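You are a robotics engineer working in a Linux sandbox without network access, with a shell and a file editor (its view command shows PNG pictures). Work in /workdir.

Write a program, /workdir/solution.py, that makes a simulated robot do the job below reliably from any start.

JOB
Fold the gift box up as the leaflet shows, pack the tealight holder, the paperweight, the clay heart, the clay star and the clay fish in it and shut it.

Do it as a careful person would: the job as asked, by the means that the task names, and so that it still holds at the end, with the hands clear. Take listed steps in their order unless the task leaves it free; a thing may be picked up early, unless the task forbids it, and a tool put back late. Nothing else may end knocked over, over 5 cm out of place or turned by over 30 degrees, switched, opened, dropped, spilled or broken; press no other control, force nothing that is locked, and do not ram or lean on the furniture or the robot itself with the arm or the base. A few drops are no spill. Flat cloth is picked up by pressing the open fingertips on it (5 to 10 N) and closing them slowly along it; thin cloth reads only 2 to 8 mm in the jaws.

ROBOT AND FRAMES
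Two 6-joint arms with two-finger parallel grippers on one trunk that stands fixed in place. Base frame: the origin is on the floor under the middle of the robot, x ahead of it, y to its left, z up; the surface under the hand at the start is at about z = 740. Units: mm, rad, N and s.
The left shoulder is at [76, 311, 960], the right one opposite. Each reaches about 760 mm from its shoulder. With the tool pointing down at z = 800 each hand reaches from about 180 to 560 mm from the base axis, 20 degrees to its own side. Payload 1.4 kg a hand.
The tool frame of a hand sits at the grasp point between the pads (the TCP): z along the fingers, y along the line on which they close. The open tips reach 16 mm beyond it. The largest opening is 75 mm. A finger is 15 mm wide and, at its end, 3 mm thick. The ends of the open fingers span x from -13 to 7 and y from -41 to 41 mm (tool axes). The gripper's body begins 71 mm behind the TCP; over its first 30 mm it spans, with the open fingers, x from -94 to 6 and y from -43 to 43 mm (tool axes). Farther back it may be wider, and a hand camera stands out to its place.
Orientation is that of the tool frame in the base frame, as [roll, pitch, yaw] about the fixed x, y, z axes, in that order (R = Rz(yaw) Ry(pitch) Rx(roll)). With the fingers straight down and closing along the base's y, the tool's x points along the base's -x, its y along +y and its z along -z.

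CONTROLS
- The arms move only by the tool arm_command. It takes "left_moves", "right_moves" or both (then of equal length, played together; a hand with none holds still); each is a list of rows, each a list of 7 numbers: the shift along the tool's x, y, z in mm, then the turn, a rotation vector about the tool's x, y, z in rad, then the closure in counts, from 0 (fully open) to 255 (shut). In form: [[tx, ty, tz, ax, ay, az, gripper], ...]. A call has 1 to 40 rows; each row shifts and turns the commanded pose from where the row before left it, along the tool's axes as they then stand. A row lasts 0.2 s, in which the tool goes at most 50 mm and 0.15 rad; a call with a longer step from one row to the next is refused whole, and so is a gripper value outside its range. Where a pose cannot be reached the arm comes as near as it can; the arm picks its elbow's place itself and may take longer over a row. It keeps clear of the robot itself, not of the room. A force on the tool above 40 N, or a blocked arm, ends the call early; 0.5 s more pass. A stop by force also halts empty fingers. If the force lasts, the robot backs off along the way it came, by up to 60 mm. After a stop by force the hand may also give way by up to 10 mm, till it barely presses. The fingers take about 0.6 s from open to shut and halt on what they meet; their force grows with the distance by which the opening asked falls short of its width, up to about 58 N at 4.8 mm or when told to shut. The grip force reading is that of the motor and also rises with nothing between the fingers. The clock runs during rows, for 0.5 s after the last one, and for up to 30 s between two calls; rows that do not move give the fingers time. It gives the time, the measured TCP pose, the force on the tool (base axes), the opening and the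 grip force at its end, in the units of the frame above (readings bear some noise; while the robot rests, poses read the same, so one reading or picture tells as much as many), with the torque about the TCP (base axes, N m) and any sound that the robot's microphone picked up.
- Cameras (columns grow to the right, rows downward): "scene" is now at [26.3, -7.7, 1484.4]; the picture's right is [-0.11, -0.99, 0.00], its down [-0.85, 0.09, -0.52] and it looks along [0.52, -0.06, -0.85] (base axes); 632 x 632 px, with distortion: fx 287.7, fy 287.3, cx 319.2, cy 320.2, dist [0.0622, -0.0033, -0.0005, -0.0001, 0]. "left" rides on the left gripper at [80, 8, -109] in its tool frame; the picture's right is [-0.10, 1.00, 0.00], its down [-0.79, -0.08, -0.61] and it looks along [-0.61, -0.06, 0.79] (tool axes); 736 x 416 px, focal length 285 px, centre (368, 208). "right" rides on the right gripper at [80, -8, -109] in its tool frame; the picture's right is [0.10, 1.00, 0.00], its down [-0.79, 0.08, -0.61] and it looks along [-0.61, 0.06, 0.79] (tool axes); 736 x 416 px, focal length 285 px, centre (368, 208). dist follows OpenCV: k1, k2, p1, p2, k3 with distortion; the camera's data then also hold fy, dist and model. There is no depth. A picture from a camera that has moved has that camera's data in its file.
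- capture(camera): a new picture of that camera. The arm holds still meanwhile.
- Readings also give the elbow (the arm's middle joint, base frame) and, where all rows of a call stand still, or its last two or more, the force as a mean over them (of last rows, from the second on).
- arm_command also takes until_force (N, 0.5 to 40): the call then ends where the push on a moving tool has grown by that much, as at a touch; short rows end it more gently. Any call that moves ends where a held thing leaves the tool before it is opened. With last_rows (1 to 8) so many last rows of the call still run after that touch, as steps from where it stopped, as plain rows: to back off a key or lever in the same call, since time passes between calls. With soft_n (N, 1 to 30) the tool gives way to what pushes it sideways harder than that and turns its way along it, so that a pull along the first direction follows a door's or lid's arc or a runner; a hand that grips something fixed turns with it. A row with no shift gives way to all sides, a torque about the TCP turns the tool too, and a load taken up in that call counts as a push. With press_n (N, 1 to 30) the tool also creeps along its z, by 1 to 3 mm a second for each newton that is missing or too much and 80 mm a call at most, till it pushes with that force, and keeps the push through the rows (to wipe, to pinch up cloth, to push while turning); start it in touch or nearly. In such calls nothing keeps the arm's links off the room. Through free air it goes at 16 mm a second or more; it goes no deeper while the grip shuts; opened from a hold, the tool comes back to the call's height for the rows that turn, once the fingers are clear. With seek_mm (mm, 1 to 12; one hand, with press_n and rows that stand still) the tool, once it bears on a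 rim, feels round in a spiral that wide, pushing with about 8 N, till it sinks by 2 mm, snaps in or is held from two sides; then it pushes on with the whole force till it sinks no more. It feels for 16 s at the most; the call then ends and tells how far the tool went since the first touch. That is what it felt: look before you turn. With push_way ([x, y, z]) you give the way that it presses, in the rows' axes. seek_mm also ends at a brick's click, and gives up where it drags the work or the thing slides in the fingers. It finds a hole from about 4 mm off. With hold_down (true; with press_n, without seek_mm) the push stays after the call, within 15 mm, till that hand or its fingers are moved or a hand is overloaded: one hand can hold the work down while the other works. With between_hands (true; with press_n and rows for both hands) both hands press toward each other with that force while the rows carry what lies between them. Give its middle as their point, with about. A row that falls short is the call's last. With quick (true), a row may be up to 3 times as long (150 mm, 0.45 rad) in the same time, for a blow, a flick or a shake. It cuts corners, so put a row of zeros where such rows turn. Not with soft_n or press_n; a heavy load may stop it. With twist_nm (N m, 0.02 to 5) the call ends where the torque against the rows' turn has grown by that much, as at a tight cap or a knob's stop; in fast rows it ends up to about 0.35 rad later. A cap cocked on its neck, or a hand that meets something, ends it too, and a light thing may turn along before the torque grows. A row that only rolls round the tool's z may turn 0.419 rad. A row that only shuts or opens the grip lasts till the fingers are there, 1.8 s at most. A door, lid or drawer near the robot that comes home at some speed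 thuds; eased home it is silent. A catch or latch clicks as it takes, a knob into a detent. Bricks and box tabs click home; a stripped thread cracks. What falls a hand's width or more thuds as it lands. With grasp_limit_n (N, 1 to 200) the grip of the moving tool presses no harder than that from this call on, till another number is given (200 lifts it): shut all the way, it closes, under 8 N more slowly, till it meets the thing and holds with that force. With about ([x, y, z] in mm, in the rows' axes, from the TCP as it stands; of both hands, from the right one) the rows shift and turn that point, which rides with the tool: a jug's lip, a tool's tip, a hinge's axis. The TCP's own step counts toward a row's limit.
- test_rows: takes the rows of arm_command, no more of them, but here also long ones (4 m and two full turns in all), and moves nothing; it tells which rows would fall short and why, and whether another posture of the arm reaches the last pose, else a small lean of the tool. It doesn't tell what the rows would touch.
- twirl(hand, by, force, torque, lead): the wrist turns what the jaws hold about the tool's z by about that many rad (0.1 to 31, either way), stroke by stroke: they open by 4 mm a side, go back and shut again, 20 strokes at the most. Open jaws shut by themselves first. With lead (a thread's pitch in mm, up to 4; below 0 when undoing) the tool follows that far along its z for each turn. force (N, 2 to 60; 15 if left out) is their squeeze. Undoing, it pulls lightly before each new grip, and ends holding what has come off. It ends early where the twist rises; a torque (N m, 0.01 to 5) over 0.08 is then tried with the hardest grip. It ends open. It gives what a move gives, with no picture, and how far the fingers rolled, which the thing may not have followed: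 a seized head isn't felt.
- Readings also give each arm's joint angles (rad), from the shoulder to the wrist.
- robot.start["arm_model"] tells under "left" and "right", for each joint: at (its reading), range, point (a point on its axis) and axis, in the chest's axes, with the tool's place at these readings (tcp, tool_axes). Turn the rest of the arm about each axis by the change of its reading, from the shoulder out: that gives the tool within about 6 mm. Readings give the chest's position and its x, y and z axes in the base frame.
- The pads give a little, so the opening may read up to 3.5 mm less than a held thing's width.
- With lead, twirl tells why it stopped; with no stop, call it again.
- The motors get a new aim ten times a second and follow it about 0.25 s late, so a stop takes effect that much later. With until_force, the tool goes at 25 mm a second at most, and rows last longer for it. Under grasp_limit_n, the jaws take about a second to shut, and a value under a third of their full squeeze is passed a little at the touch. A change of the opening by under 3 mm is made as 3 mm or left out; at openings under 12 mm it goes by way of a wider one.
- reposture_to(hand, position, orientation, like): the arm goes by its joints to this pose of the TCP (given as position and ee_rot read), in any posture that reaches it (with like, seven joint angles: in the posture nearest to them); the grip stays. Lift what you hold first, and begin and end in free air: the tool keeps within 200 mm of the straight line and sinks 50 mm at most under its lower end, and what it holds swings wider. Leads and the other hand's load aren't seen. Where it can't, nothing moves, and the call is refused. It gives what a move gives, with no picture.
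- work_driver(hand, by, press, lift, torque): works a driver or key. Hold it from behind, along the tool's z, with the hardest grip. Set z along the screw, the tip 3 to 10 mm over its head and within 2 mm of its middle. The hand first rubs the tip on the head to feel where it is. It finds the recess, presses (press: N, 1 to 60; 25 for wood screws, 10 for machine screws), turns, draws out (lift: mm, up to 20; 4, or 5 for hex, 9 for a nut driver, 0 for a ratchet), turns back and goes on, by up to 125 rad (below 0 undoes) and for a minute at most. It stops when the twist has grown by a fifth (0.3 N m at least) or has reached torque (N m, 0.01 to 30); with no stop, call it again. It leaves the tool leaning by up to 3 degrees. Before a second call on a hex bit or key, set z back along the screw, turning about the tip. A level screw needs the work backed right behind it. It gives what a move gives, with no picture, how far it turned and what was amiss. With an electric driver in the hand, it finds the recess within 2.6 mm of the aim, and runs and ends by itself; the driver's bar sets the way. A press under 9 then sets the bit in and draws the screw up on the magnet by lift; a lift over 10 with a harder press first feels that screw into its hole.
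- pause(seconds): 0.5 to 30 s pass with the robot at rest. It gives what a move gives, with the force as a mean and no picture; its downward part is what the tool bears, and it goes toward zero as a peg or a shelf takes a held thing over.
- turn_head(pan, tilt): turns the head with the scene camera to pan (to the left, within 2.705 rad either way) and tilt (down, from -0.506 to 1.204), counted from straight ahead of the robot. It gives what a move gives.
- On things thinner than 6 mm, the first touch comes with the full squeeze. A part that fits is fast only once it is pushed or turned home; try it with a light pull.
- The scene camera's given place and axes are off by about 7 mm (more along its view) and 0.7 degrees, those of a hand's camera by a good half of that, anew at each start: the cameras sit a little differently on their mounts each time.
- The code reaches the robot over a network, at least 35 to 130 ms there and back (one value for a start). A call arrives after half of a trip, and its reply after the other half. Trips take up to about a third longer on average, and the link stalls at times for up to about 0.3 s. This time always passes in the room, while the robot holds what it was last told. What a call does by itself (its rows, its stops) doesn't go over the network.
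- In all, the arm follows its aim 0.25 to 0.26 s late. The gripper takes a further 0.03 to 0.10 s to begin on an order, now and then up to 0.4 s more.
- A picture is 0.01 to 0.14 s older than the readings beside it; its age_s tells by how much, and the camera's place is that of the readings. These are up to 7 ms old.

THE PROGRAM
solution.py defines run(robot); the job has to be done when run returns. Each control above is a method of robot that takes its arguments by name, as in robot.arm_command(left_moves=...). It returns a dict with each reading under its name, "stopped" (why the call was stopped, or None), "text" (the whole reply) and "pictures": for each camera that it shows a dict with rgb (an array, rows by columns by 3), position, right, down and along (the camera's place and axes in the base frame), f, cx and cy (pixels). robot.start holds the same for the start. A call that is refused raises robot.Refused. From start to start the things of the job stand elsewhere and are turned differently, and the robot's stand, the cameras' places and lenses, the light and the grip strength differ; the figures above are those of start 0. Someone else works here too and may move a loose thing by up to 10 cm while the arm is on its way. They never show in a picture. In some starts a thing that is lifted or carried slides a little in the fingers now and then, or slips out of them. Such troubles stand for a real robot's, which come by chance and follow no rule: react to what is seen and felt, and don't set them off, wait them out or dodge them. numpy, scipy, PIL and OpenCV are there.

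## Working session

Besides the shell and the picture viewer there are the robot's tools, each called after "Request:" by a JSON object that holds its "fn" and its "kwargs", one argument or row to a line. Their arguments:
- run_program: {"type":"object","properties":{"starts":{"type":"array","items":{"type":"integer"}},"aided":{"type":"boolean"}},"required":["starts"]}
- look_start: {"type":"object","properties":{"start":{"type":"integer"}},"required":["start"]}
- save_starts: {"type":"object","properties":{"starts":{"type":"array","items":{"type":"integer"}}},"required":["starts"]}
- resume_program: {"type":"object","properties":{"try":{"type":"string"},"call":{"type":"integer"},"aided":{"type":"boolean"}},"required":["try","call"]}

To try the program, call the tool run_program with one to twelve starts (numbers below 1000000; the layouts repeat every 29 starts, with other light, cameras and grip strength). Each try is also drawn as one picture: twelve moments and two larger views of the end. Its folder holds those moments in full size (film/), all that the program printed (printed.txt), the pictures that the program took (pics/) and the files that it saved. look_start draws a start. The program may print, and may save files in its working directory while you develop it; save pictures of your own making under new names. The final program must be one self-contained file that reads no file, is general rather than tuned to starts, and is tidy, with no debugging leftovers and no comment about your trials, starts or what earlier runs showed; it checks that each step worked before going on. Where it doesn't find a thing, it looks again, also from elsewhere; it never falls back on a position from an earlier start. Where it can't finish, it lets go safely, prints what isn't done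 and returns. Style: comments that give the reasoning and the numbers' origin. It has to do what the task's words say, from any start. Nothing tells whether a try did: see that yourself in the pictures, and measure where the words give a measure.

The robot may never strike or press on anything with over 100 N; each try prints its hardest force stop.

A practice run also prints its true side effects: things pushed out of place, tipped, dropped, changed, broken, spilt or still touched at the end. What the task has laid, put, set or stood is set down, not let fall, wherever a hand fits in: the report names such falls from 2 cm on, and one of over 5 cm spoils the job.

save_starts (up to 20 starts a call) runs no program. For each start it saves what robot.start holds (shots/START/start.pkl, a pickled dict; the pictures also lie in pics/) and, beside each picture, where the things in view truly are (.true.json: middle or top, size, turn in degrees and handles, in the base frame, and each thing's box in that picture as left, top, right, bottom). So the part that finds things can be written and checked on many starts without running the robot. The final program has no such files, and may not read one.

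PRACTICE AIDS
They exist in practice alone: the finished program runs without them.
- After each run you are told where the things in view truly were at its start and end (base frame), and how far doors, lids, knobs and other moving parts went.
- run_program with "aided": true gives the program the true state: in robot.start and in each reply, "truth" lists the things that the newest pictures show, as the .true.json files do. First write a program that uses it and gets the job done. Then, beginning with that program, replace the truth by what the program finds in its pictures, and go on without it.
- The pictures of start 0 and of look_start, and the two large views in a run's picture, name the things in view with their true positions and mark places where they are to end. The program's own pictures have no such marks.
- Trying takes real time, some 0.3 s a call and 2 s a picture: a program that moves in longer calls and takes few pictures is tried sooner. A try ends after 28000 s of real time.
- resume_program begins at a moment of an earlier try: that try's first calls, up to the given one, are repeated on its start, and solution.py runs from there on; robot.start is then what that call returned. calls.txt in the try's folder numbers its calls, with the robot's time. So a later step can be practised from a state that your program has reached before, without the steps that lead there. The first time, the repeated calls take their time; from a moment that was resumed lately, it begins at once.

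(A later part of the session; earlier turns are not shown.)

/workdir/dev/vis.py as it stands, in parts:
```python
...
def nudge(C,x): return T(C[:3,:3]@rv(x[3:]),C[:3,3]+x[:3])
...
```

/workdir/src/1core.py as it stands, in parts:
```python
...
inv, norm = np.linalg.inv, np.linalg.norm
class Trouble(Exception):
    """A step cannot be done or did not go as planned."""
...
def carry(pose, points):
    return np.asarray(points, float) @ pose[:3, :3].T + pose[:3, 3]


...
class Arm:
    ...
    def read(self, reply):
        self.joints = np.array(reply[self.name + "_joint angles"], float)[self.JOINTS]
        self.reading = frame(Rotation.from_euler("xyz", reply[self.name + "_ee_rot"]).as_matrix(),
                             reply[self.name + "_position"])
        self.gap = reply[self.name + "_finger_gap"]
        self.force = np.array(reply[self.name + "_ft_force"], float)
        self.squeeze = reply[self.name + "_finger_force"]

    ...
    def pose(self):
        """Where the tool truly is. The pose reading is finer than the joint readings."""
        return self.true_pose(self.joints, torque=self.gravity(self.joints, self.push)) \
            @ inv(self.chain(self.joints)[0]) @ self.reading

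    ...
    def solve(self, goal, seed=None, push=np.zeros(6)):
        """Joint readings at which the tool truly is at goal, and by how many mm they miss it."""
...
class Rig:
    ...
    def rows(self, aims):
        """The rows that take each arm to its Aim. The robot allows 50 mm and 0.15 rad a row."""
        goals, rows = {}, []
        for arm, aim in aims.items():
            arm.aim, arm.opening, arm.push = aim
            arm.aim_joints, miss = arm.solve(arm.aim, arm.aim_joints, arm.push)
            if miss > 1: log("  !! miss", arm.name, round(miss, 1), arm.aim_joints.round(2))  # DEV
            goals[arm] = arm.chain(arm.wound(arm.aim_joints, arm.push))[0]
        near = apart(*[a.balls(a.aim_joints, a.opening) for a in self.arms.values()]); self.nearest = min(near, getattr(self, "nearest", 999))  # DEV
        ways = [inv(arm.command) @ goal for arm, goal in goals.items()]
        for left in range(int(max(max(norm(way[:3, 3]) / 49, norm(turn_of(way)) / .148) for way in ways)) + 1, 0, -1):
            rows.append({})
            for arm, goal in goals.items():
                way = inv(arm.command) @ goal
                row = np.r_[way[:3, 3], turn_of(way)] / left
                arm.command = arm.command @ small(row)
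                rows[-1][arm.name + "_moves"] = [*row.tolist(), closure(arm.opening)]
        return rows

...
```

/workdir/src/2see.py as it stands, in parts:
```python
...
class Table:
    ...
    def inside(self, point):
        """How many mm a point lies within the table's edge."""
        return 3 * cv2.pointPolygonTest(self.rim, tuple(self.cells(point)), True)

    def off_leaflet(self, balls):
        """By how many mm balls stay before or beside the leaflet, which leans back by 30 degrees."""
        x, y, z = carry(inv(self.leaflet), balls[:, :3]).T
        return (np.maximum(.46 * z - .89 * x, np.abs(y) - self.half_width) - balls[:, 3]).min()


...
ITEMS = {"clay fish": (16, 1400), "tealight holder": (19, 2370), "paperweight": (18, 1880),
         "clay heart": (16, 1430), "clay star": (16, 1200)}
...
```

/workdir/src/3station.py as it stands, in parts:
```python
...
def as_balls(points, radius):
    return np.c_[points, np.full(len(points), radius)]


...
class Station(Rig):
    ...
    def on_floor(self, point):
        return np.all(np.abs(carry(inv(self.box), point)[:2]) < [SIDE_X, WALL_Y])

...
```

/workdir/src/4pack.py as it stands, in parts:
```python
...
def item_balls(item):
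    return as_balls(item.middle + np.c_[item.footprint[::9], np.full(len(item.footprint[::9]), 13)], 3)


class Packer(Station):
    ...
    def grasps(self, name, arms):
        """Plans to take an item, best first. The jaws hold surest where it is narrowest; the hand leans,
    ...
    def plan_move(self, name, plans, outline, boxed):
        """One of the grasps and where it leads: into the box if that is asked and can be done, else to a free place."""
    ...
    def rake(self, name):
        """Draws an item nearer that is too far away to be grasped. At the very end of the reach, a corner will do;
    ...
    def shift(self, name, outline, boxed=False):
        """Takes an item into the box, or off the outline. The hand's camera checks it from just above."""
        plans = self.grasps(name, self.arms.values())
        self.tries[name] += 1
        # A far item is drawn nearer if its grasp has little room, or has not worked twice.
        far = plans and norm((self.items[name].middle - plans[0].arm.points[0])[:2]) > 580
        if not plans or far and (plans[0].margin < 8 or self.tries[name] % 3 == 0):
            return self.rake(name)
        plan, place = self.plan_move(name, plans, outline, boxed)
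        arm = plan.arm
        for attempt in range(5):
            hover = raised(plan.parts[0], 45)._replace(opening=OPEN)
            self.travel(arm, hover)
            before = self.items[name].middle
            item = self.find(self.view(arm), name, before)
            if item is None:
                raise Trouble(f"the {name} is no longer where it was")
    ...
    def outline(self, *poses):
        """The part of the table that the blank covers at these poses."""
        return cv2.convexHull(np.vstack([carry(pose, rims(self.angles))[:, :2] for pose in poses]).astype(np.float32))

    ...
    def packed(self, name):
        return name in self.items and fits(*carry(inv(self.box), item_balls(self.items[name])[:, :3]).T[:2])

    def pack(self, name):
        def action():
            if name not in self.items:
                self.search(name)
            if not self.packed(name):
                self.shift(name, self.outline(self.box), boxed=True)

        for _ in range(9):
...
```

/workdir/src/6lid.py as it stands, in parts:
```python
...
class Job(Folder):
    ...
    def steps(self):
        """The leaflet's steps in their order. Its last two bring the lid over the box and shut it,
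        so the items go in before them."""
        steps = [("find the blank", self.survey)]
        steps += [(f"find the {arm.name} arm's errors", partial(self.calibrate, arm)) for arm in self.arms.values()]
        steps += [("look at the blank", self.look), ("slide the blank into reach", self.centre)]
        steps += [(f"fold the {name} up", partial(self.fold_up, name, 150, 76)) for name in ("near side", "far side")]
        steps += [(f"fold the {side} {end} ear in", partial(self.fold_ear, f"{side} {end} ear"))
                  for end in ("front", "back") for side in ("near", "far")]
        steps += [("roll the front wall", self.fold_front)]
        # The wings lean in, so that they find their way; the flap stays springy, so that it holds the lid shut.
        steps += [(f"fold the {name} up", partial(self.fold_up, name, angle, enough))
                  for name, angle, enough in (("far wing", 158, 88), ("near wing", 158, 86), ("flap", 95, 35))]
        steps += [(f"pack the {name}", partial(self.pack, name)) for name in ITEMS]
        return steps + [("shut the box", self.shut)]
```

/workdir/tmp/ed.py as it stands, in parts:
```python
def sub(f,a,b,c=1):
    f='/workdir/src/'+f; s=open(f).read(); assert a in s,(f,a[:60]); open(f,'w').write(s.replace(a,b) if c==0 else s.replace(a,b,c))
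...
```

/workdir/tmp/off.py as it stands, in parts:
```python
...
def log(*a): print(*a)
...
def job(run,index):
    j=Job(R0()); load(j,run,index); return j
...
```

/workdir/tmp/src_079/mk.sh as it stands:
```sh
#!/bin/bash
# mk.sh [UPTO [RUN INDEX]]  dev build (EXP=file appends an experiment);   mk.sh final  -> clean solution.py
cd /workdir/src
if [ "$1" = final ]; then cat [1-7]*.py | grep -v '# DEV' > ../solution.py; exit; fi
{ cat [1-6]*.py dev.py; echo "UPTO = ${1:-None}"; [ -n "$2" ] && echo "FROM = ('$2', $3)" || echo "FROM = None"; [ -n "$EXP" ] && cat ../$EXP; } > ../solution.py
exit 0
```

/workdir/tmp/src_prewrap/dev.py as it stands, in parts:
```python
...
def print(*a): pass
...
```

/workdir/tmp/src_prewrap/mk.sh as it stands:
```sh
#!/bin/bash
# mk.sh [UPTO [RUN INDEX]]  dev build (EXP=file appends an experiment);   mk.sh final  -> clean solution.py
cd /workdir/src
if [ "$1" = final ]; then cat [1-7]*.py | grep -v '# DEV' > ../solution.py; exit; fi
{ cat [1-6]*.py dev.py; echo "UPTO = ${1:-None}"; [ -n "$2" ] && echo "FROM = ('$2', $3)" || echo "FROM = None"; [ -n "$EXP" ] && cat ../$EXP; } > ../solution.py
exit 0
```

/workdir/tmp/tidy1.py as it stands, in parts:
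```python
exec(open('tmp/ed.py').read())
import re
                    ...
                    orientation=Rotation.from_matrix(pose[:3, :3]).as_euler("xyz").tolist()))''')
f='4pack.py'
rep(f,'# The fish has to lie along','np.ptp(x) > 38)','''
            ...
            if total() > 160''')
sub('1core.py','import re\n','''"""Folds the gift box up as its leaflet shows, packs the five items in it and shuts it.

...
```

```bash
cd /workdir && python - <<'E'
exec(open('tmp/ed.py').read())
sub('1core.py','''            arm.aim_joints, miss = arm.solve(arm.aim, arm.aim_joints, arm.push)
            if miss > 1: log("  !! miss", arm.name, round(miss, 1), arm.aim_joints.round(2))  # DEV
''','''            if (miss := arm.solve(arm.aim, arm.aim_joints, arm.push)[1]) > 1: log("  !! miss", arm.name, round(miss, 1), arm.aim_joints.round(2))  # DEV
            arm.aim_joints = arm.solve(arm.aim, arm.aim_joints, arm.push)[0]
''')
sub('1core.py','''_ft_force"], float)
''','''_ft_force"], float)  # DEV
''')
sub('4pack.py','''        far = plans and norm((self.items[name].middle - plans[0].arm.points[0])[:2]) > 580
        if not plans or far and (plans[0].margin < 8 or self.tries[name] % 3 == 0):
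            return self.rake(name)
''','''        far = min(norm((self.items[name].middle - arm.points[0])[:2]) for arm in self.arms.values()) > 580
        if far and (not plans or plans[0].margin < 8 or self.tries[name] % 3 == 0):
            return self.rake(name)
''')
sub('4pack.py','''        if not self.packed(name):
            raise Trouble(f"the {name} is not in the box")
''','''        # One that lies a little near a wall and cannot be taken again is left for the lid to nudge.
        if not (name in self.items and self.on_floor(self.items[name].middle)):
            raise Trouble(f"the {name} is not in the box")

    def check_packing(self):
        """Someone may have taken an item out again."""
        for name in ITEMS:
            if not (name in self.items and self.on_floor(self.items[name].middle)):
                self.pack(name)
''')
sub('6lid.py','''        return steps + [("shut the box", self.shut)]''','''        return steps + [("check the packing", self.check_packing), ("shut the box", self.shut)]''')
E
cat > tmp/q.py <<'E'
exec(open('/workdir/tmp/off.py').read())
for r in ('085_start322','085_start345'):
    j=job(r,20)
    for n in ITEMS:
        p=j.grasps(n,j.arms.values()); b=carry(inv(j.box), item_balls(j.items[n])[:,:3])
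        try: pm=j.plan_move(n,p,j.outline(j.box),True); pm=carry(inv(j.box),pm[1].pose[:3,3]).round()
        except Trouble as e: pm=e
        print(n,len(p),p and round(p[0].margin),pm,b.min(0)[:2].round(),b.max(0)[:2].round())
# reach map: where is there neither a grasp nor a rake?
j=job('085_start363',19); it=j.items['clay star']; j.tries=dict.fromkeys(ITEMS,0)
for y in range(560,-600,-80):
    row=''
    for x in range(200,800,40):
        m=np.array([x,y,740.])
        if j.table.inside(m)<10 or j.table.off_leaflet(as_balls([m],0))<25: row+=' '; continue
        j.items['clay star']=it._replace(middle=m); p=j.grasps('clay star',j.arms.values())
        far=min(norm((m-a.points[0])[:2]) for a in j.arms.values())>580
        row+=('G' if far else 'g') if p else 'r' if far else 'X'
    print(f'{y:5}',row)
E
python tmp/q.py; grep -h "^ look" runs/08[45]*/out.txt | grep "no:" | awk '{print $NF}' | sort | uniq -c
```

```text
clay fish 104 19 [  0. -33.  21.] [-11. -57.] [14. -9.]
tealight holder 60 16 [-51. -42.  21.] [-71. -68.] [-22. -20.]
paperweight 76 18 [ 50. -42.  21.] [ 28. -65.] [ 66. -24.]
clay heart 93 18 [-50.  27.  22.] [-69.  10.] [-27.  54.]
clay star 68 21 [48. 29. 22.] [27.  8.] [69. 56.]
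clay fish 97 7 [ -2. -37.  21.] [-10. -56.] [18. -8.]
tealight holder 55 15 [-52. -41.  21.] [-73. -69.] [-23. -15.]
paperweight 82 19 [ 50. -42.  21.] [ 26. -64.] [ 64. -21.]
clay heart 92 19 [-47.  30.  22.] [-74.  11.] [-26.  48.]
clay star 69 19 [48. 29. 22.] [26.  7.] [73. 57.]
  560    gggggggGGrrr
  480    ggggggggGGrr
  400    ggggggggGGrr
  320    ggggggggGGrr
  240    ggggggggGGrr
  160    ggggggggG   
   80    gggggggG    
    0    ggggggGGG   
  -80    gggggggGG   
 -160    ggggggggG   
 -240    ggggggggG   
 -320    ggggggggG rr
 -400    ggggggggGGGr
 -480    ggggggggGGGr
 -560    gggggggGGGrr
      1 fish
     22 star
```

```bash
cd /workdir && for f in runs/08[45]*/out.txt; do awk -v f=$f '/^== /{s=$2} /^ look.*no:/{printf "%s:%s ", s, $NF; n++} END{if(n)print f}' $f; done; python - <<'E'
exec(open('tmp/ed.py').read())
sub('4pack.py','''        """Someone may have taken an item out again."""
        for name in ITEMS:
            if not (name in self.items and self.on_floor(self.items[name].middle)):
''','''        """Packing one item may have shoved another out at the open back."""
        for name in ITEMS:
            if name in self.items and not self.on_floor(self.items[name].middle):
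''')
E
src/mk.sh; python -c "import ast;ast.parse(open('solution.py').read())"
```

```text
20:star runs/084_start320/out.txt
20:star runs/084_start321/out.txt
20:star runs/084_start325/out.txt
20:star runs/084_start326/out.txt
20:star runs/084_start327/out.txt
20:star runs/084_start328/out.txt
20:star runs/084_start330/out.txt
20:star runs/084_start332/out.txt
15:fish 20:star runs/084_start333/out.txt
20:star runs/084_start336/out.txt
20:star runs/084_start337/out.txt
20:star runs/085_start322/out.txt
20:star runs/085_start323/out.txt
20:star runs/085_start334/out.txt
20:star runs/085_start338/out.txt
20:star runs/085_start339/out.txt
20:star runs/085_start340/out.txt
20:star runs/085_start342/out.txt
20:star runs/085_start343/out.txt
20:star runs/085_start344/out.txt
20:star runs/085_start345/out.txt
20:star runs/085_start347/out.txt
```

Request:
{"fn": "run_program", "kwargs": {
  "starts": [363,392,358,367,352,364,368,370,353,360,375,348],
  "aided": true
}}

```text
start 363: the program ran to its end; ended at 1792 s after 664 calls; force stops 0; side effects: none; picture: runs/088_start363/film.png
truly, at the start (base frame, mm): gift box middle [484.0, 76.0, 741.0], turned 172.0 degrees; tealight holder middle [413.0, -497.0, 749.0], turned 97.0 degrees; gift box inside top [484.0, 74.0, 743.0], turned 172.0 degrees; paperweight middle [643.0, -338.0, 749.0], turned -160.0 degrees; clay heart middle [421.0, 387.0, 748.0], turned 126.0 degrees; clay star middle [701.0, 327.0, 748.0], turned 129.0 degrees; clay fish middle [768.0, 234.0, 748.0], turned -109.0 degrees; gift box lid flap middle [438.0, -243.0, 741.0], turned to 0.0 degrees (shut 90.0, open 0.0); gift box right lid wing middle [342.0, -129.0, 741.0], turned to 0.0 degrees (shut 90.0, open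 0.0); gift box lid middle [453.0, -141.0, 741.0], turned to 0.0 degrees (shut 90.0, open 0.0); gift box right front ear middle [379.0, 204.0, 741.0], turned to -0.0 degrees (shut 90.0, open 0.0); gift box inner wall middle [508.0, 243.0, 741.0], turned to -0.0 degrees (shut 90.0, open 0.0)
truly, at the end (base frame, mm): clay star middle [437.0, 68.0, 751.0], turned 167.0 degrees; gift box wall top middle [381.0, 101.0, 792.0], turned to 90.6 degrees (shut 90.0, open 0.0); gift box front wall middle [381.0, 104.0, 767.0], turned to 89.5 degrees (shut 90.0, open 0.0); gift box inner wall middle [382.0, 98.0, 767.0], turned to 89.2 degrees (shut 90.0, open 0.0)
truly, parts that move: gift box lid flap turns from 90 (shut) to 0 (open) degrees: 0 at the start, -0.1 to 111.8 on the way, 89.1 at the end; gift box right lid wing turns from 90 (shut) to 0 (open) degrees: 0 at the start, 0 to 151.7 on the way, 88.4 at the end; gift box lid turns from 90 (shut) to 0 (open) degrees: 0 at the start, -0.9 to 89.6 on the way, 89.4 at the end; gift box right front ear turns from 90 (shut) to 0 (open) degrees: -0 at the start, -29 to 147.4 on the way, 89.6 at the end; gift box inner wall turns from 90 (shut) to 0 (open) degrees: -0 at the start, -0 to 109.4 on the way, 89.2 at the end; gift box wall top turns from 90 (shut) to 0 (open) degrees: -0 at the start, -0.2 to 142.2 on the way, 90.6 at the end; gift box front wall turns from 90 (shut) to 0 (open) degrees: -0 at the start, -0.1 to 90.7 on the way, 89.5 at the end; gift box right back ear turns from 90 (shut) to 0 (open) degrees: 0 at the start, -29 to 161.1 on the way, 89.4 at the end

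start 392: the program ran to its end; ended at 1791 s after 604 calls; force stops 0; side effects: none; picture: runs/088_start392/film.png
truly, at the start (base frame, mm): gift box middle [484.0, 75.0, 741.0], turned 172.0 degrees; tealight holder middle [413.0, -497.0, 749.0], turned 97.0 degrees; gift box inside top [484.0, 74.0, 743.0], turned 172.0 degrees; paperweight middle [643.0, -338.0, 749.0], turned -160.0 degrees; clay heart middle [421.0, 387.0, 748.0], turned 126.0 degrees; clay star middle [701.0, 327.0, 748.0], turned 129.0 degrees; clay fish middle [768.0, 234.0, 748.0], turned -109.0 degrees; gift box lid flap middle [438.0, -243.0, 741.0], turned to 0.0 degrees (shut 90.0, open 0.0); gift box right front ear middle [379.0, 204.0, 741.0], turned to -0.0 degrees (shut 90.0, open 0.0); gift box right lid wing middle [342.0, -129.0, 741.0], turned to 0.0 degrees (shut 90.0, open 0.0); gift box lid middle [453.0, -142.0, 741.0], turned to 0.0 degrees (shut 90.0, open 0.0); gift box inner wall middle [508.0, 243.0, 741.0], turned to -0.0 degrees (shut 90.0, open 0.0)
truly, at the end (base frame, mm): clay star middle [435.0, 41.0, 751.0], turned 176.0 degrees; gift box wall top middle [386.0, 110.0, 792.0], turned to 93.1 degrees (shut 90.0, open 0.0); gift box front wall middle [386.0, 113.0, 767.0], turned to 89.5 degrees (shut 90.0, open 0.0); gift box inner wall middle [386.0, 106.0, 767.0], turned to 86.1 degrees (shut 90.0, open 0.0)
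truly, parts that move: gift box lid flap turns from 90 (shut) to 0 (open) degrees: 0 at the start, -0.1 to 114.1 on the way, 85.2 at the end; gift box right front ear turns from 90 (shut) to 0 (open) degrees: -0 at the start, -27.9 to 147.1 on the way, 89.6 at the end; gift box right lid wing turns from 90 (shut) to 0 (open) degrees: 0 at the start, -0.4 to 161.4 on the way, 94.4 at the end; gift box lid turns from 90 (shut) to 0 (open) degrees: 0 at the start, -1 to 94.6 on the way, 94.6 at the end; gift box inner wall turns from 90 (shut) to 0 (open) degrees: -0 at the start, -0 to 108.4 on the way, 86.1 at the end; gift box wall top turns from 90 (shut) to 0 (open) degrees: -0 at the start, -0.2 to 142.9 on the way, 93.1 at the end; gift box front wall turns from 90 (shut) to 0 (open) degrees: -0 at the start, -0.1 to 91.1 on the way, 89.5 at the end; gift box right back ear turns from 90 (shut) to 0 (open) degrees: 0 at the start, -27.9 to 161.6 on the way, 89.5 at the end

start 358: the program ran to its end; ended at 1506 s after 532 calls; force stops 0; side effects: none; picture: runs/088_start358/film.png
truly, at the start (base frame, mm): gift box middle [439.0, 125.0, 741.0], turned 154.0 degrees; tealight holder middle [750.0, -305.0, 749.0], turned 3.0 degrees; gift box inside top [438.0, 124.0, 743.0], turned 154.0 degrees; paperweight middle [434.0, -492.0, 749.0], turned -91.0 degrees; clay heart middle [341.0, 372.0, 748.0], turned -44.0 degrees; clay star middle [695.0, 285.0, 748.0], turned -36.0 degrees; clay fish middle [444.0, 429.0, 748.0], turned -167.0 degrees; gift box right lid wing middle [242.0, -27.0, 741.0], turned to 0.0 degrees (shut 90.0, open 0.0); gift box right side middle [329.0, 178.0, 741.0], turned to 0.0 degrees (shut 90.0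, open 0.0); gift box lid middle [344.0, -72.0, 741.0], turned to -0.0 degrees (shut 90.0, open 0.0); gift box right front ear middle [378.0, 280.0, 741.0], turned to -0.0 degrees (shut 90.0, open 0.0); gift box lid flap middle [300.0, -165.0, 741.0], turned to 0.0 degrees (shut 90.0, open 0.0); gift box right back ear middle [281.0, 77.0, 741.0], turned to 0.0 degrees (shut 90.0, open 0.0); gift box back wall middle [391.0, 24.0, 741.0], turned to -0.0 degrees (shut 90.0, open 0.0); gift box front wall middle [488.0, 227.0, 741.0], turned to -0.0 degrees (shut 90.0, open 0.0); gift box wall top middle [500.0, 253.0, 741.0], turned to -0.0 degrees (shut 90.0, open 0.0)
truly, at the end (base frame, mm): clay star middle [435.0, 54.0, 751.0], turned 27.0 degrees; gift box wall top middle [390.0, 102.0, 792.0], turned to 91.3 degrees (shut 90.0, open 0.0); gift box front wall middle [390.0, 105.0, 767.0], turned to 89.4 degrees (shut 90.0, open 0.0); gift box inner wall middle [390.0, 98.0, 767.0], turned to 88.0 degrees (shut 90.0, open 0.0)
truly, parts that move: gift box right lid wing turns from 90 (shut) to 0 (open) degrees: 0 at the start, 0 to 157.4 on the way, 92.7 at the end; gift box right side turns from 90 (shut) to 0 (open) degrees: 0 at the start, 0 to 144.7 on the way, 89.3 at the end; gift box lid turns from 90 (shut) to 0 (open) degrees: -0 at the start, -0.9 to 93.7 on the way, 93.7 at the end; gift box right front ear turns from 90 (shut) to 0 (open) degrees: -0 at the start, -23.8 to 147.5 on the way, 89.6 at the end; gift box lid flap turns from 90 (shut) to 0 (open) degrees: 0 at the start, -0.1 to 108.5 on the way, 86 at the end; gift box right back ear turns from 90 (shut) to 0 (open) degrees: 0 at the start, -23.8 to 161.5 on the way, 89.5 at the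 end; gift box back wall turns from 90 (shut) to 0 (open) degrees: -0 at the start, -1.6 to 90.5 on the way, 87.6 at the end; gift box front wall turns from 90 (shut) to 0 (open) degrees: -0 at the start, -0.1 to 91 on the way, 89.4 at the end

start 367: the program ran to its end; ended at 1531 s after 547 calls; force stops 1, the hardest at 40 N; side effects: none; picture: runs/088_start367/film.png
truly, at the start (base frame, mm): gift box middle [442.0, 10.0, 741.0], turned -172.0 degrees; tealight holder middle [539.0, -443.0, 749.0], turned -73.0 degrees; gift box inside top [443.0, 8.0, 743.0], turned -172.0 degrees; paperweight middle [371.0, -439.0, 749.0], turned -78.0 degrees; clay heart middle [316.0, 271.0, 748.0], turned -161.0 degrees; clay star middle [740.0, 274.0, 748.0], turned -146.0 degrees; clay fish middle [551.0, 265.0, 748.0], turned -42.0 degrees; gift box right back ear middle [337.0, -117.0, 741.0], turned to 0.0 degrees (shut 90.0, open 0.0); gift box right lid wing middle [361.0, -226.0, 741.0], turned to 0.0 degrees (shut 90.0, open 0.0); gift box right side middle [321.0, -7.0, 741.0], turned to 0.0 degrees (shut 90.0, open 0.0); gift box back wall middle [457.0, -101.0, 741.0], turned to -0.0 degrees (shut 90.0, open 0.0); gift box lid middle [472.0, -208.0, 741.0], turned to 0.0 degrees (shut 90.0, open 0.0); gift box lid flap middle [486.0, -309.0, 741.0], turned to 0.0 degrees (shut 90.0, open 0.0); gift box right front ear middle [306.0, 105.0, 741.0], turned to -0.0 degrees (shut 90.0, open 0.0); gift box left back ear middle [578.0, -85.0, 741.0], turned to 0.0 degrees (shut 90.0, open 0.0); gift box left lid wing middle [583.0, -196.0, 741.0], turned to 0.0 degrees (shut 90.0, open 0.0)
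truly, at the end (base frame, mm): clay star middle [444.0, 67.0, 751.0], turned -109.0 degrees; gift box wall top middle [391.0, 106.0, 793.0], turned to 87.6 degrees (shut 90.0, open 0.0); gift box front wall middle [391.0, 109.0, 767.0], turned to 89.5 degrees (shut 90.0, open 0.0); gift box inner wall middle [391.0, 102.0, 768.0], turned to 92.3 degrees (shut 90.0, open 0.0)
truly, parts that move: gift box right back ear turns from 90 (shut) to 0 (open) degrees: 0 at the start, -25.8 to 161.2 on the way, 89.6 at the end; gift box right lid wing turns from 90 (shut) to 0 (open) degrees: 0 at the start, 0 to 153.8 on the way, 89.2 at the end; gift box right side turns from 90 (shut) to 0 (open) degrees: 0 at the start, -0.1 to 145.5 on the way, 89 at the end; gift box back wall turns from 90 (shut) to 0 (open) degrees: -0 at the start, -1.5 to 90.5 on the way, 87.6 at the end; gift box lid turns from 90 (shut) to 0 (open) degrees: 0 at the start, -1 to 93.6 on the way, 93.6 at the end; gift box lid flap turns from 90 (shut) to 0 (open) degrees: 0 at the start, 0 to 108.2 on the way, 85.3 at the end; gift box right front ear turns from 90 (shut) to 0 (open) degrees: -0 at the start, -25.9 to 151.3 on the way, 89.6 at the end; gift box left back ear turns from 90 (shut) to 0 (open) degrees: 0 at the start, -12.7 to 155 on the way, 89.6 at the end

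start 352: the program ran to its end; ended at 1784 s after 661 calls; force stops 0; side effects: none; picture: runs/088_start352/film.png
truly, at the start (base frame, mm): gift box middle [480.0, 117.0, 741.0], turned -157.0 degrees; tealight holder middle [458.0, -325.0, 749.0], turned -98.0 degrees; gift box inside top [480.0, 116.0, 743.0], turned -157.0 degrees; paperweight middle [730.0, -304.0, 749.0], turned -57.0 degrees; clay heart middle [418.0, 468.0, 748.0], turned -175.0 degrees; clay star middle [625.0, 493.0, 748.0], turned -19.0 degrees; clay fish middle [490.0, 379.0, 748.0], turned -22.0 degrees; gift box right side middle [367.0, 69.0, 741.0], turned to 0.0 degrees (shut 90.0, open 0.0); gift box right back ear middle [412.0, -34.0, 741.0], turned to 0.0 degrees (shut 90.0, open 0.0); gift box right front ear middle [323.0, 172.0, 741.0], turned to -0.0 degrees (shut 90.0, open 0.0); gift box right lid wing middle [465.0, -131.0, 741.0], turned to 0.0 degrees (shut 90.0, open 0.0); gift box back wall middle [524.0, 14.0, 741.0], turned to -0.0 degrees (shut 90.0, open 0.0); gift box front wall middle [435.0, 220.0, 741.0], turned to -0.0 degrees (shut 90.0, open 0.0); gift box wall top middle [424.0, 247.0, 741.0], turned to -0.0 degrees (shut 90.0, open 0.0); gift box lid middle [566.0, -84.0, 741.0], turned to 0.0 degrees (shut 90.0, open 0.0); gift box inner wall middle [412.0, 273.0, 741.0], turned to -0.0 degrees (shut 90.0, open 0.0)
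truly, at the end (base frame, mm): clay star middle [484.0, 77.0, 751.0], turned -5.0 degrees; gift box wall top middle [437.0, 126.0, 792.0], turned to 92.1 degrees (shut 90.0, open 0.0); gift box front wall middle [437.0, 130.0, 767.0], turned to 89.5 degrees (shut 90.0, open 0.0); gift box inner wall middle [437.0, 123.0, 767.0], turned to 87.4 degrees (shut 90.0, open 0.0)
truly, parts that move: gift box right side turns from 90 (shut) to 0 (open) degrees: 0 at the start, 0 to 146.1 on the way, 89.4 at the end; gift box right back ear turns from 90 (shut) to 0 (open) degrees: 0 at the start, -27.6 to 161.4 on the way, 89.5 at the end; gift box right front ear turns from 90 (shut) to 0 (open) degrees: -0 at the start, -27.6 to 147.7 on the way, 89.6 at the end; gift box right lid wing turns from 90 (shut) to 0 (open) degrees: 0 at the start, 0 to 140.1 on the way, 92.9 at the end; gift box back wall turns from 90 (shut) to 0 (open) degrees: -0 at the start, -1.7 to 90.5 on the way, 87.7 at the end; gift box front wall turns from 90 (shut) to 0 (open) degrees: -0 at the start, -0.1 to 90.8 on the way, 89.5 at the end; gift box wall top turns from 90 (shut) to 0 (open) degrees: -0 at the start, -0.2 to 144.1 on the way, 92.1 at the end; gift box lid turns from 90 (shut) to 0 (open) degrees: 0 at the start, -0.9 to 94.2 on the way, 94.2 at the end

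start 364: the program ran to its end; ended at 1557 s after 567 calls; force stops 0; side effects: none; picture: runs/088_start364/film.png
truly, at the start (base frame, mm): gift box middle [438.0, 121.0, 741.0], turned -164.0 degrees; tealight holder middle [461.0, -410.0, 749.0], turned -71.0 degrees; gift box inside top [438.0, 119.0, 743.0], turned -164.0 degrees; paperweight middle [573.0, -332.0, 749.0], turned 30.0 degrees; clay heart middle [710.0, 403.0, 748.0], turned -126.0 degrees; clay star middle [346.0, 411.0, 748.0], turned -91.0 degrees; clay fish middle [583.0, 325.0, 748.0], turned 161.0 degrees; gift box inner wall middle [390.0, 284.0, 741.0], turned to -0.0 degrees (shut 90.0, open 0.0); gift box wall top middle [398.0, 256.0, 741.0], turned to -0.0 degrees (shut 90.0, open 0.0); gift box right lid wing middle [393.0, -124.0, 741.0], turned to 0.0 degrees (shut 90.0, open 0.0); gift box lid flap middle [528.0, -188.0, 741.0], turned to 0.0 degrees (shut 90.0, open 0.0); gift box front wall middle [406.0, 229.0, 741.0], turned to -0.0 degrees (shut 90.0, open 0.0); gift box right front ear middle [289.0, 195.0, 741.0], turned to -0.0 degrees (shut 90.0, open 0.0); gift box left front ear middle [523.0, 263.0, 741.0], turned to -0.0 degrees (shut 90.0, open 0.0)
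truly, at the end (base frame, mm): clay star middle [434.0, 56.0, 751.0], turned 143.0 degrees; gift box wall top middle [379.0, 104.0, 793.0], turned to 86.9 degrees (shut 90.0, open 0.0); gift box front wall middle [379.0, 107.0, 767.0], turned to 89.4 degrees (shut 90.0, open 0.0); gift box inner wall middle [379.0, 100.0, 768.0], turned to 92.2 degrees (shut 90.0, open 0.0)
truly, parts that move: gift box inner wall turns from 90 (shut) to 0 (open) degrees: -0 at the start, -0 to 109 on the way, 92.2 at the end; gift box wall top turns from 90 (shut) to 0 (open) degrees: -0 at the start, -0.3 to 123.8 on the way, 86.9 at the end; gift box right lid wing turns from 90 (shut) to 0 (open) degrees: 0 at the start, 0 to 158.6 on the way, 94.2 at the end; gift box lid flap turns from 90 (shut) to 0 (open) degrees: 0 at the start, -0.1 to 112.3 on the way, 86.5 at the end; gift box front wall turns from 90 (shut) to 0 (open) degrees: -0 at the start, -0.1 to 91 on the way, 89.4 at the end; gift box right front ear turns from 90 (shut) to 0 (open) degrees: -0 at the start, -12.8 to 147.3 on the way, 89.6 at the end; gift box left front ear turns from 90 (shut) to 0 (open) degrees: -0 at the start, -13 to 147.4 on the way, 89.6 at the end; gift box right side turns from 90 (shut) to 0 (open) degrees: 0 at the start, 0 to 140.8 on the way, 89.1 at the end

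start 368: the program ran to its end; ended at 1783 s after 650 calls; force stops 0; side effects: none; picture: runs/088_start368/film.png
truly, at the start (base frame, mm): gift box middle [471.0, 10.0, 741.0], turned -177.0 degrees; tealight holder middle [374.0, -436.0, 749.0], turned -5.0 degrees; gift box inside top [471.0, 8.0, 743.0], turned -177.0 degrees; paperweight middle [628.0, -410.0, 749.0], turned 0.0 degrees; clay heart middle [577.0, 281.0, 748.0], turned -18.0 degrees; clay star middle [382.0, 244.0, 748.0], turned -1.0 degrees; clay fish middle [749.0, 169.0, 748.0], turned 42.0 degrees; gift box right lid wing middle [369.0, -217.0, 741.0], turned to 0.0 degrees (shut 90.0, open 0.0); gift box lid flap middle [485.0, -311.0, 741.0], turned to 0.0 degrees (shut 90.0, open 0.0); gift box lid middle [480.0, -209.0, 741.0], turned to 0.0 degrees (shut 90.0, open 0.0); gift box inner wall middle [463.0, 180.0, 741.0], turned to -0.0 degrees (shut 90.0, open 0.0); gift box right back ear middle [354.0, -107.0, 741.0], turned to 0.0 degrees (shut 90.0, open 0.0); gift box right front ear middle [344.0, 117.0, 741.0], turned to -0.0 degrees (shut 90.0, open 0.0)
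truly, at the end (base frame, mm): gift box middle [488.0, 26.0, 741.0], turned 171.0 degrees; tealight holder middle [422.0, 44.0, 752.0], turned 37.0 degrees; gift box inside top [488.0, 24.0, 743.0], turned 171.0 degrees; paperweight middle [528.0, 19.0, 752.0], turned 7.0 degrees; clay heart middle [439.0, 95.0, 751.0], turned 130.0 degrees; clay star middle [541.0, 63.0, 751.0], turned -173.0 degrees; clay fish middle [474.0, 45.0, 751.0], turned -83.0 degrees; gift box lid flap middle [466.0, -118.0, 955.0], turned to 48.7 degrees (shut 90.0, open 0.0); gift box right lid wing middle [366.0, -82.0, 865.0], turned to 53.0 degrees (shut 90.0, open 0.0); gift box lid middle [467.0, -112.0, 858.0], turned to 30.3 degrees (shut 90.0, open 0.0)
truly, parts that move: gift box right lid wing turns from 90 (shut) to 0 (open) degrees: 0 at the start, -1.4 to 123.5 on the way, 53 at the end; gift box lid flap turns from 90 (shut) to 0 (open) degrees: 0 at the start, 0 to 104.1 on the way, 48.7 at the end; gift box lid turns from 90 (shut) to 0 (open) degrees: 0 at the start, -1.1 to 56.4 on the way, 30.3 at the end; gift box inner wall turns from 90 (shut) to 0 (open) degrees: -0 at the start, -0 to 106.2 on the way, 84.4 at the end; gift box right back ear turns from 90 (shut) to 0 (open) degrees: 0 at the start, -24.8 to 161.4 on the way, 93.9 at the end; gift box right front ear turns from 90 (shut) to 0 (open) degrees: -0 at the start, -24.9 to 146.8 on the way, 89.6 at the end; gift box wall top turns from 90 (shut) to 0 (open) degrees: -0 at the start, -0.2 to 145.1 on the way, 94.8 at the end; gift box right side turns from 90 (shut) to 0 (open) degrees: 0 at the start, -0.3 to 145.1 on the way, 89.7 at the end

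start 370: the program ran to its end; ended at 1484 s after 538 calls; force stops 0; side effects: none; picture: runs/088_start370/film.png
truly, at the start (base frame, mm): gift box middle [349.0, 9.0, 741.0], turned -174.0 degrees; tealight holder middle [384.0, -489.0, 749.0], turned 94.0 degrees; gift box inside top [349.0, 7.0, 743.0], turned -174.0 degrees; paperweight middle [482.0, -448.0, 749.0], turned 83.0 degrees; clay heart middle [223.0, 355.0, 748.0], turned 31.0 degrees; clay star middle [296.0, 278.0, 748.0], turned 166.0 degrees; clay fish middle [635.0, 208.0, 748.0], turned -89.0 degrees; gift box wall top middle [335.0, 150.0, 741.0], turned to -0.0 degrees (shut 90.0, open 0.0); gift box front wall middle [338.0, 121.0, 741.0], turned to -0.0 degrees (shut 90.0, open 0.0); gift box inner wall middle [332.0, 178.0, 741.0], turned to -0.0 degrees (shut 90.0, open 0.0); gift box right front ear middle [216.0, 109.0, 741.0], turned to -0.0 degrees (shut 90.0, open 0.0); gift box left front ear middle [459.0, 133.0, 741.0], turned to -0.0 degrees (shut 90.0, open 0.0); gift box right side middle [227.0, -3.0, 741.0], turned to 0.0 degrees (shut 90.0, open 0.0); gift box left side middle [470.0, 21.0, 741.0], turned to 0.0 degrees (shut 90.0, open 0.0); gift box lid flap middle [380.0, -311.0, 741.0], turned to 0.0 degrees (shut 90.0, open 0.0); gift box back wall middle [359.0, -103.0, 741.0], turned to -0.0 degrees (shut 90.0, open 0.0)
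truly, at the end (base frame, mm): gift box middle [383.0, 18.0, 741.0], turned -179.0 degrees; tealight holder middle [333.0, -24.0, 752.0], turned 165.0 degrees; paperweight middle [431.0, -20.0, 752.0], turned -117.0 degrees; clay heart middle [329.0, 45.0, 751.0], turned -70.0 degrees; clay star middle [426.0, 53.0, 751.0], turned 44.0 degrees; clay fish middle [382.0, -14.0, 751.0], turned -92.0 degrees; gift box wall top middle [381.0, 101.0, 792.0], turned to 94.9 degrees (shut 90.0, open 0.0); gift box front wall middle [381.0, 105.0, 767.0], turned to 89.5 degrees (shut 90.0, open 0.0); gift box inner wall middle [381.0, 98.0, 767.0], turned to 84.3 degrees (shut 90.0, open 0.0)
truly, parts that move: gift box wall top turns from 90 (shut) to 0 (open) degrees: -0 at the start, -0.2 to 143.8 on the way, 94.9 at the end; gift box front wall turns from 90 (shut) to 0 (open) degrees: -0 at the start, -0.1 to 90.5 on the way, 89.5 at the end; gift box inner wall turns from 90 (shut) to 0 (open) degrees: -0 at the start, -0 to 109.6 on the way, 84.3 at the end; gift box right front ear turns from 90 (shut) to 0 (open) degrees: -0 at the start, -25 to 146.9 on the way, 89.6 at the end; gift box left front ear turns from 90 (shut) to 0 (open) degrees: -0 at the start, -27.9 to 147.2 on the way, 89.6 at the end; gift box right side turns from 90 (shut) to 0 (open) degrees: 0 at the start, 0 to 145.1 on the way, 89.8 at the end; gift box left side turns from 90 (shut) to 0 (open) degrees: 0 at the start, 0 to 146.4 on the way, 89.8 at the end; gift box lid flap turns from 90 (shut) to 0 (open) degrees: 0 at the start, 0 to 111.3 on the way, 85.2 at the end

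start 353: the program ran to its end; ended at 1494 s after 555 calls; force stops 0; side effects: none; picture: runs/088_start353/film.png
truly, at the start (base frame, mm): gift box middle [403.0, 32.0, 741.0], turned 168.0 degrees; tealight holder middle [416.0, -411.0, 749.0], turned 24.0 degrees; gift box inside top [403.0, 30.0, 743.0], turned 168.0 degrees; paperweight middle [269.0, -363.0, 749.0], turned 143.0 degrees; clay heart middle [280.0, 313.0, 748.0], turned 90.0 degrees; clay star middle [439.0, 317.0, 748.0], turned 133.0 degrees; clay fish middle [221.0, 392.0, 748.0], turned -80.0 degrees; gift box back wall middle [380.0, -78.0, 741.0], turned to -0.0 degrees (shut 90.0, open 0.0); gift box right back ear middle [261.0, -53.0, 741.0], turned to 0.0 degrees (shut 90.0, open 0.0); gift box lid middle [358.0, -183.0, 741.0], turned to 0.0 degrees (shut 90.0, open 0.0); gift box right lid wing middle [248.0, -163.0, 741.0], turned to 0.0 degrees (shut 90.0, open 0.0); gift box right front ear middle [306.0, 167.0, 741.0], turned to -0.0 degrees (shut 90.0, open 0.0); gift box right side middle [283.0, 57.0, 741.0], turned to 0.0 degrees (shut 90.0, open 0.0); gift box inner wall middle [437.0, 198.0, 741.0], turned to -0.0 degrees (shut 90.0, open 0.0); gift box wall top middle [432.0, 170.0, 741.0], turned to -0.0 degrees (shut 90.0, open 0.0); gift box front wall middle [426.0, 142.0, 741.0], turned to -0.0 degrees (shut 90.0, open 0.0)
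truly, at the end (base frame, mm): gift box middle [395.0, 19.0, 741.0], turned -180.0 degrees; clay star middle [444.0, 52.0, 751.0], turned -6.0 degrees; gift box wall top middle [395.0, 103.0, 792.0], turned to 94.9 degrees (shut 90.0, open 0.0); gift box front wall middle [394.0, 106.0, 767.0], turned to 89.5 degrees (shut 90.0, open 0.0); gift box inner wall middle [395.0, 99.0, 767.0], turned to 84.3 degrees (shut 90.0, open 0.0)
truly, parts that move: gift box back wall turns from 90 (shut) to 0 (open) degrees: -0 at the start, -1.1 to 90.6 on the way, 87.7 at the end; gift box right back ear turns from 90 (shut) to 0 (open) degrees: 0 at the start, -17.2 to 161 on the way, 89.5 at the end; gift box lid turns from 90 (shut) to 0 (open) degrees: 0 at the start, -1 to 94.5 on the way, 94.5 at the end; gift box right lid wing turns from 90 (shut) to 0 (open) degrees: 0 at the start, 0 to 158.9 on the way, 95 at the end; gift box right front ear turns from 90 (shut) to 0 (open) degrees: -0 at the start, -17.2 to 147.5 on the way, 89.6 at the end; gift box right side turns from 90 (shut) to 0 (open) degrees: 0 at the start, 0 to 142.3 on the way, 89.8 at the end; gift box inner wall turns from 90 (shut) to 0 (open) degrees: -0 at the start, -0 to 110.1 on the way, 84.3 at the end; gift box wall top turns from 90 (shut) to 0 (open) degrees: -0 at the start, -0.2 to 143.1 on the way, 94.9 at the end

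start 360: the program ran to its end; ended at 1530 s after 553 calls; force stops 0; side effects: none; picture: runs/088_start360/film.png
truly, at the start (base frame, mm): gift box middle [362.0, -25.0, 741.0], turned 154.0 degrees; tealight holder middle [570.0, -477.0, 749.0], turned 93.0 degrees; gift box inside top [361.0, -27.0, 743.0], turned 154.0 degrees; paperweight middle [304.0, -454.0, 749.0], turned -45.0 degrees; clay heart middle [541.0, 249.0, 748.0], turned 134.0 degrees; clay star middle [244.0, 341.0, 748.0], turned 65.0 degrees; clay fish middle [352.0, 371.0, 748.0], turned 173.0 degrees; gift box right front ear middle [302.0, 130.0, 741.0], turned to -0.0 degrees (shut 90.0, open 0.0); gift box right side middle [252.0, 29.0, 741.0], turned to 0.0 degrees (shut 90.0, open 0.0); gift box front wall middle [411.0, 76.0, 741.0], turned to -0.0 degrees (shut 90.0, open 0.0); gift box wall top middle [424.0, 102.0, 741.0], turned to -0.0 degrees (shut 90.0, open 0.0); gift box right back ear middle [203.0, -71.0, 741.0], turned to 0.0 degrees (shut 90.0, open 0.0); gift box inner wall middle [437.0, 127.0, 741.0], turned to -0.0 degrees (shut 90.0, open 0.0); gift box lid flap middle [219.0, -314.0, 741.0], turned to 0.0 degrees (shut 90.0, open 0.0); gift box back wall middle [312.0, -126.0, 741.0], turned to -0.0 degrees (shut 90.0, open 0.0); gift box left lid wing middle [363.0, -274.0, 741.0], turned to 0.0 degrees (shut 90.0, open 0.0)
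truly, at the end (base frame, mm): clay star middle [435.0, 48.0, 751.0], turned -145.0 degrees; gift box wall top middle [384.0, 100.0, 793.0], turned to 89.4 degrees (shut 90.0, open 0.0); gift box front wall middle [384.0, 103.0, 767.0], turned to 89.5 degrees (shut 90.0, open 0.0); gift box inner wall middle [384.0, 96.0, 767.0], turned to 90.2 degrees (shut 90.0, open 0.0)
truly, parts that move: gift box right front ear turns from 90 (shut) to 0 (open) degrees: -0 at the start, -21.2 to 146.9 on the way, 89.6 at the end; gift box right side turns from 90 (shut) to 0 (open) degrees: 0 at the start, 0 to 143.7 on the way, 89.1 at the end; gift box front wall turns from 90 (shut) to 0 (open) degrees: -0 at the start, -0.1 to 90.5 on the way, 89.5 at the end; gift box wall top turns from 90 (shut) to 0 (open) degrees: -0 at the start, -0.2 to 146.9 on the way, 89.4 at the end; gift box right back ear turns from 90 (shut) to 0 (open) degrees: 0 at the start, -21.2 to 161.5 on the way, 89.5 at the end; gift box inner wall turns from 90 (shut) to 0 (open) degrees: -0 at the start, -1.4 to 109.2 on the way, 90.2 at the end; gift box lid flap turns from 90 (shut) to 0 (open) degrees: 0 at the start, 0 to 108.5 on the way, 86.2 at the end; gift box back wall turns from 90 (shut) to 0 (open) degrees: -0 at the start, -1.8 to 90.6 on the way, 87.6 at the end

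start 375: the program ran to its end; ended at 1578 s after 590 calls; force stops 0; side effects: none; picture: runs/088_start375/film.png
truly, at the start (base frame, mm): gift box middle [512.0, 111.0, 741.0], turned -176.0 degrees; tealight holder middle [490.0, -317.0, 749.0], turned 129.0 degrees; gift box inside top [512.0, 110.0, 743.0], turned -176.0 degrees; paperweight middle [690.0, -273.0, 749.0], turned -85.0 degrees; clay heart middle [464.0, 346.0, 748.0], turned 1.0 degrees; clay star middle [344.0, 324.0, 748.0], turned -153.0 degrees; clay fish middle [616.0, 400.0, 748.0], turned 12.0 degrees; gift box right lid wing middle [414.0, -118.0, 741.0], turned to 0.0 degrees (shut 90.0, open 0.0); gift box right back ear middle [397.0, -8.0, 741.0], turned to 0.0 degrees (shut 90.0, open 0.0); gift box right front ear middle [383.0, 216.0, 741.0], turned to -0.0 degrees (shut 90.0, open 0.0); gift box inner wall middle [501.0, 281.0, 741.0], turned to -0.0 degrees (shut 90.0, open 0.0); gift box wall top middle [502.0, 252.0, 741.0], turned to -0.0 degrees (shut 90.0, open 0.0); gift box right side middle [390.0, 104.0, 741.0], turned to 0.0 degrees (shut 90.0, open 0.0); gift box front wall middle [504.0, 224.0, 741.0], turned to -0.0 degrees (shut 90.0, open 0.0); gift box lid middle [526.0, -107.0, 741.0], turned to 0.0 degrees (shut 90.0, open 0.0); gift box back wall middle [519.0, -1.0, 741.0], turned to -0.0 degrees (shut 90.0, open 0.0)
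truly, at the end (base frame, mm): gift box middle [435.0, 36.0, 741.0], turned -179.0 degrees; paperweight middle [481.0, -8.0, 752.0], turned -123.0 degrees; clay star middle [479.0, 71.0, 751.0], turned 69.0 degrees; clay fish middle [431.0, 9.0, 751.0], turned -88.0 degrees; gift box wall top middle [434.0, 120.0, 793.0], turned to 87.8 degrees (shut 90.0, open 0.0); gift box front wall middle [434.0, 123.0, 767.0], turned to 89.5 degrees (shut 90.0, open 0.0); gift box inner wall middle [434.0, 116.0, 768.0], turned to 92.2 degrees (shut 90.0, open 0.0)
truly, parts that move: gift box right lid wing turns from 90 (shut) to 0 (open) degrees: 0 at the start, 0 to 150.6 on the way, 89.8 at the end; gift box right back ear turns from 90 (shut) to 0 (open) degrees: 0 at the start, -21.3 to 161.6 on the way, 89.7 at the end; gift box right front ear turns from 90 (shut) to 0 (open) degrees: -0 at the start, -21.3 to 147.5 on the way, 89.6 at the end; gift box inner wall turns from 90 (shut) to 0 (open) degrees: -0 at the start, -0 to 108.6 on the way, 92.2 at the end; gift box wall top turns from 90 (shut) to 0 (open) degrees: -0 at the start, -0.2 to 145.7 on the way, 87.8 at the end; gift box right side turns from 90 (shut) to 0 (open) degrees: 0 at the start, 0 to 143.8 on the way, 89 at the end; gift box front wall turns from 90 (shut) to 0 (open) degrees: -0 at the start, -0.1 to 90.8 on the way, 89.5 at the end; gift box lid turns from 90 (shut) to 0 (open) degrees: 0 at the start, -1.1 to 94.6 on the way, 94.6 at the end

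start 348: the program ran to its end; ended at 1684 s after 604 calls; force stops 0; side effects: none; picture: runs/088_start348/film.png
truly, at the start (base frame, mm): gift box middle [453.0, 62.0, 741.0], turned 161.0 degrees; tealight holder middle [493.0, -417.0, 749.0], turned -13.0 degrees; gift box inside top [452.0, 61.0, 743.0], turned 161.0 degrees; paperweight middle [516.0, -304.0, 749.0], turned 109.0 degrees; clay heart middle [504.0, 336.0, 748.0], turned 65.0 degrees; clay star middle [642.0, 40.0, 748.0], turned 112.0 degrees; clay fish middle [680.0, 167.0, 748.0], turned -72.0 degrees; gift box right side middle [337.0, 102.0, 741.0], turned to 0.0 degrees (shut 90.0, open 0.0); gift box right lid wing middle [275.0, -112.0, 741.0], turned to 0.0 degrees (shut 90.0, open 0.0); gift box right back ear middle [301.0, -4.0, 741.0], turned to 0.0 degrees (shut 90.0, open 0.0); gift box right front ear middle [374.0, 208.0, 741.0], turned to -0.0 degrees (shut 90.0, open 0.0); gift box lid middle [382.0, -145.0, 741.0], turned to 0.0 degrees (shut 90.0, open 0.0); gift box lid flap middle [348.0, -242.0, 741.0], turned to 0.0 degrees (shut 90.0, open 0.0); gift box back wall middle [416.0, -44.0, 741.0], turned to -0.0 degrees (shut 90.0, open 0.0); gift box front wall middle [489.0, 168.0, 741.0], turned to -0.0 degrees (shut 90.0, open 0.0); gift box wall top middle [498.0, 196.0, 741.0], turned to -0.0 degrees (shut 90.0, open 0.0)
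truly, at the end (base frame, mm): clay star middle [434.0, 24.0, 751.0], turned -2.0 degrees; gift box back wall middle [386.0, -99.0, 767.0], turned to 87.7 degrees (shut 90.0, open 0.0)
truly, parts that move: gift box right side turns from 90 (shut) to 0 (open) degrees: 0 at the start, -0.2 to 145.1 on the way, 89.3 at the end; gift box right lid wing turns from 90 (shut) to 0 (open) degrees: 0 at the start, -1.1 to 162.6 on the way, 95.1 at the end; gift box right back ear turns from 90 (shut) to 0 (open) degrees: 0 at the start, -24.8 to 161.2 on the way, 90.1 at the end; gift box right front ear turns from 90 (shut) to 0 (open) degrees: -0 at the start, -24.9 to 146.7 on the way, 89.6 at the end; gift box lid turns from 90 (shut) to 0 (open) degrees: 0 at the start, -0.9 to 93.4 on the way, 93.4 at the end; gift box lid flap turns from 90 (shut) to 0 (open) degrees: 0 at the start, -0.1 to 107.2 on the way, 86 at the end; gift box back wall turns from 90 (shut) to 0 (open) degrees: -0 at the start, -1.7 to 90.5 on the way, 87.7 at the end; gift box front wall turns from 90 (shut) to 0 (open) degrees: -0 at the start, -0.1 to 90.6 on the way, 89.4 at the end
```

```bash
cd /workdir; dev/s 088
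```

```text
start348 1563s/2197r looks 4:5 5:7 20:0 21:2 | 4:T[the jaws did not get the clay star] 11:left DONE call 604 real 2416
start352 1667s/2301r looks 4:4 5:5 6:3 10:4 13:5 17:2 20:0 21:2 | 11:left DONE call 661 real 2495
start353 1375s/1940r looks 4:2 13:5 15:2 20:0 21:2 | DONE call 555 real 2150
start358 1387s/1975r looks 4:2 5:4 16:2 20:0 21:2 | 11:leftx2 DONE call 532 real 2191
start360 1411s/1919r looks 4:2 11:6 13:4 20:0 21:2 | 11:left DONE call 553 real 2122
start363 1563s/2179r looks 4:3 5:3 6:8 15:4 20:0 21:6 | 11:leftx2 15:T[the jaws did not get the clay fish] FAILED Trouble('could not shut the lid')
start364 1436s/2029r looks 4:2 10:2 11:6 13:4 18:2 20:0 21:2 | 11:leftx3 DONE call 567 real 2231
start367 1414s/1957r looks 5:5 7:2 20:0 21:2 | 7:T[stopped in row 10 (right hand): the forc] 11:left DONE call 547 real 2155
start368 1412s/1994r looks 4:2 5:5 15:2 20:0 21:6 | 11:left 21:left 21:T[the flap does not go in] 21:left 21:T[the flap does not go in] 21:missx280 FAILED Trouble('could not shut the lid')
start370 1362s/1869r looks 11:6 13:4 19:3 20:0 21:2 | 11:left DONE call 538 real 2090
start375 1459s/2009r looks 4:4 5:5 6:3 13:3 20:0 21:2 | 11:leftx2 11:err-3.2,0.1,1.0 DONE call 590 real 2209
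start392 1674s/2265r looks 4:3 5:5 6:4 12:3 15:7 20:0 21:2 | 11:leftx3 DONE call 604 real 2459
```

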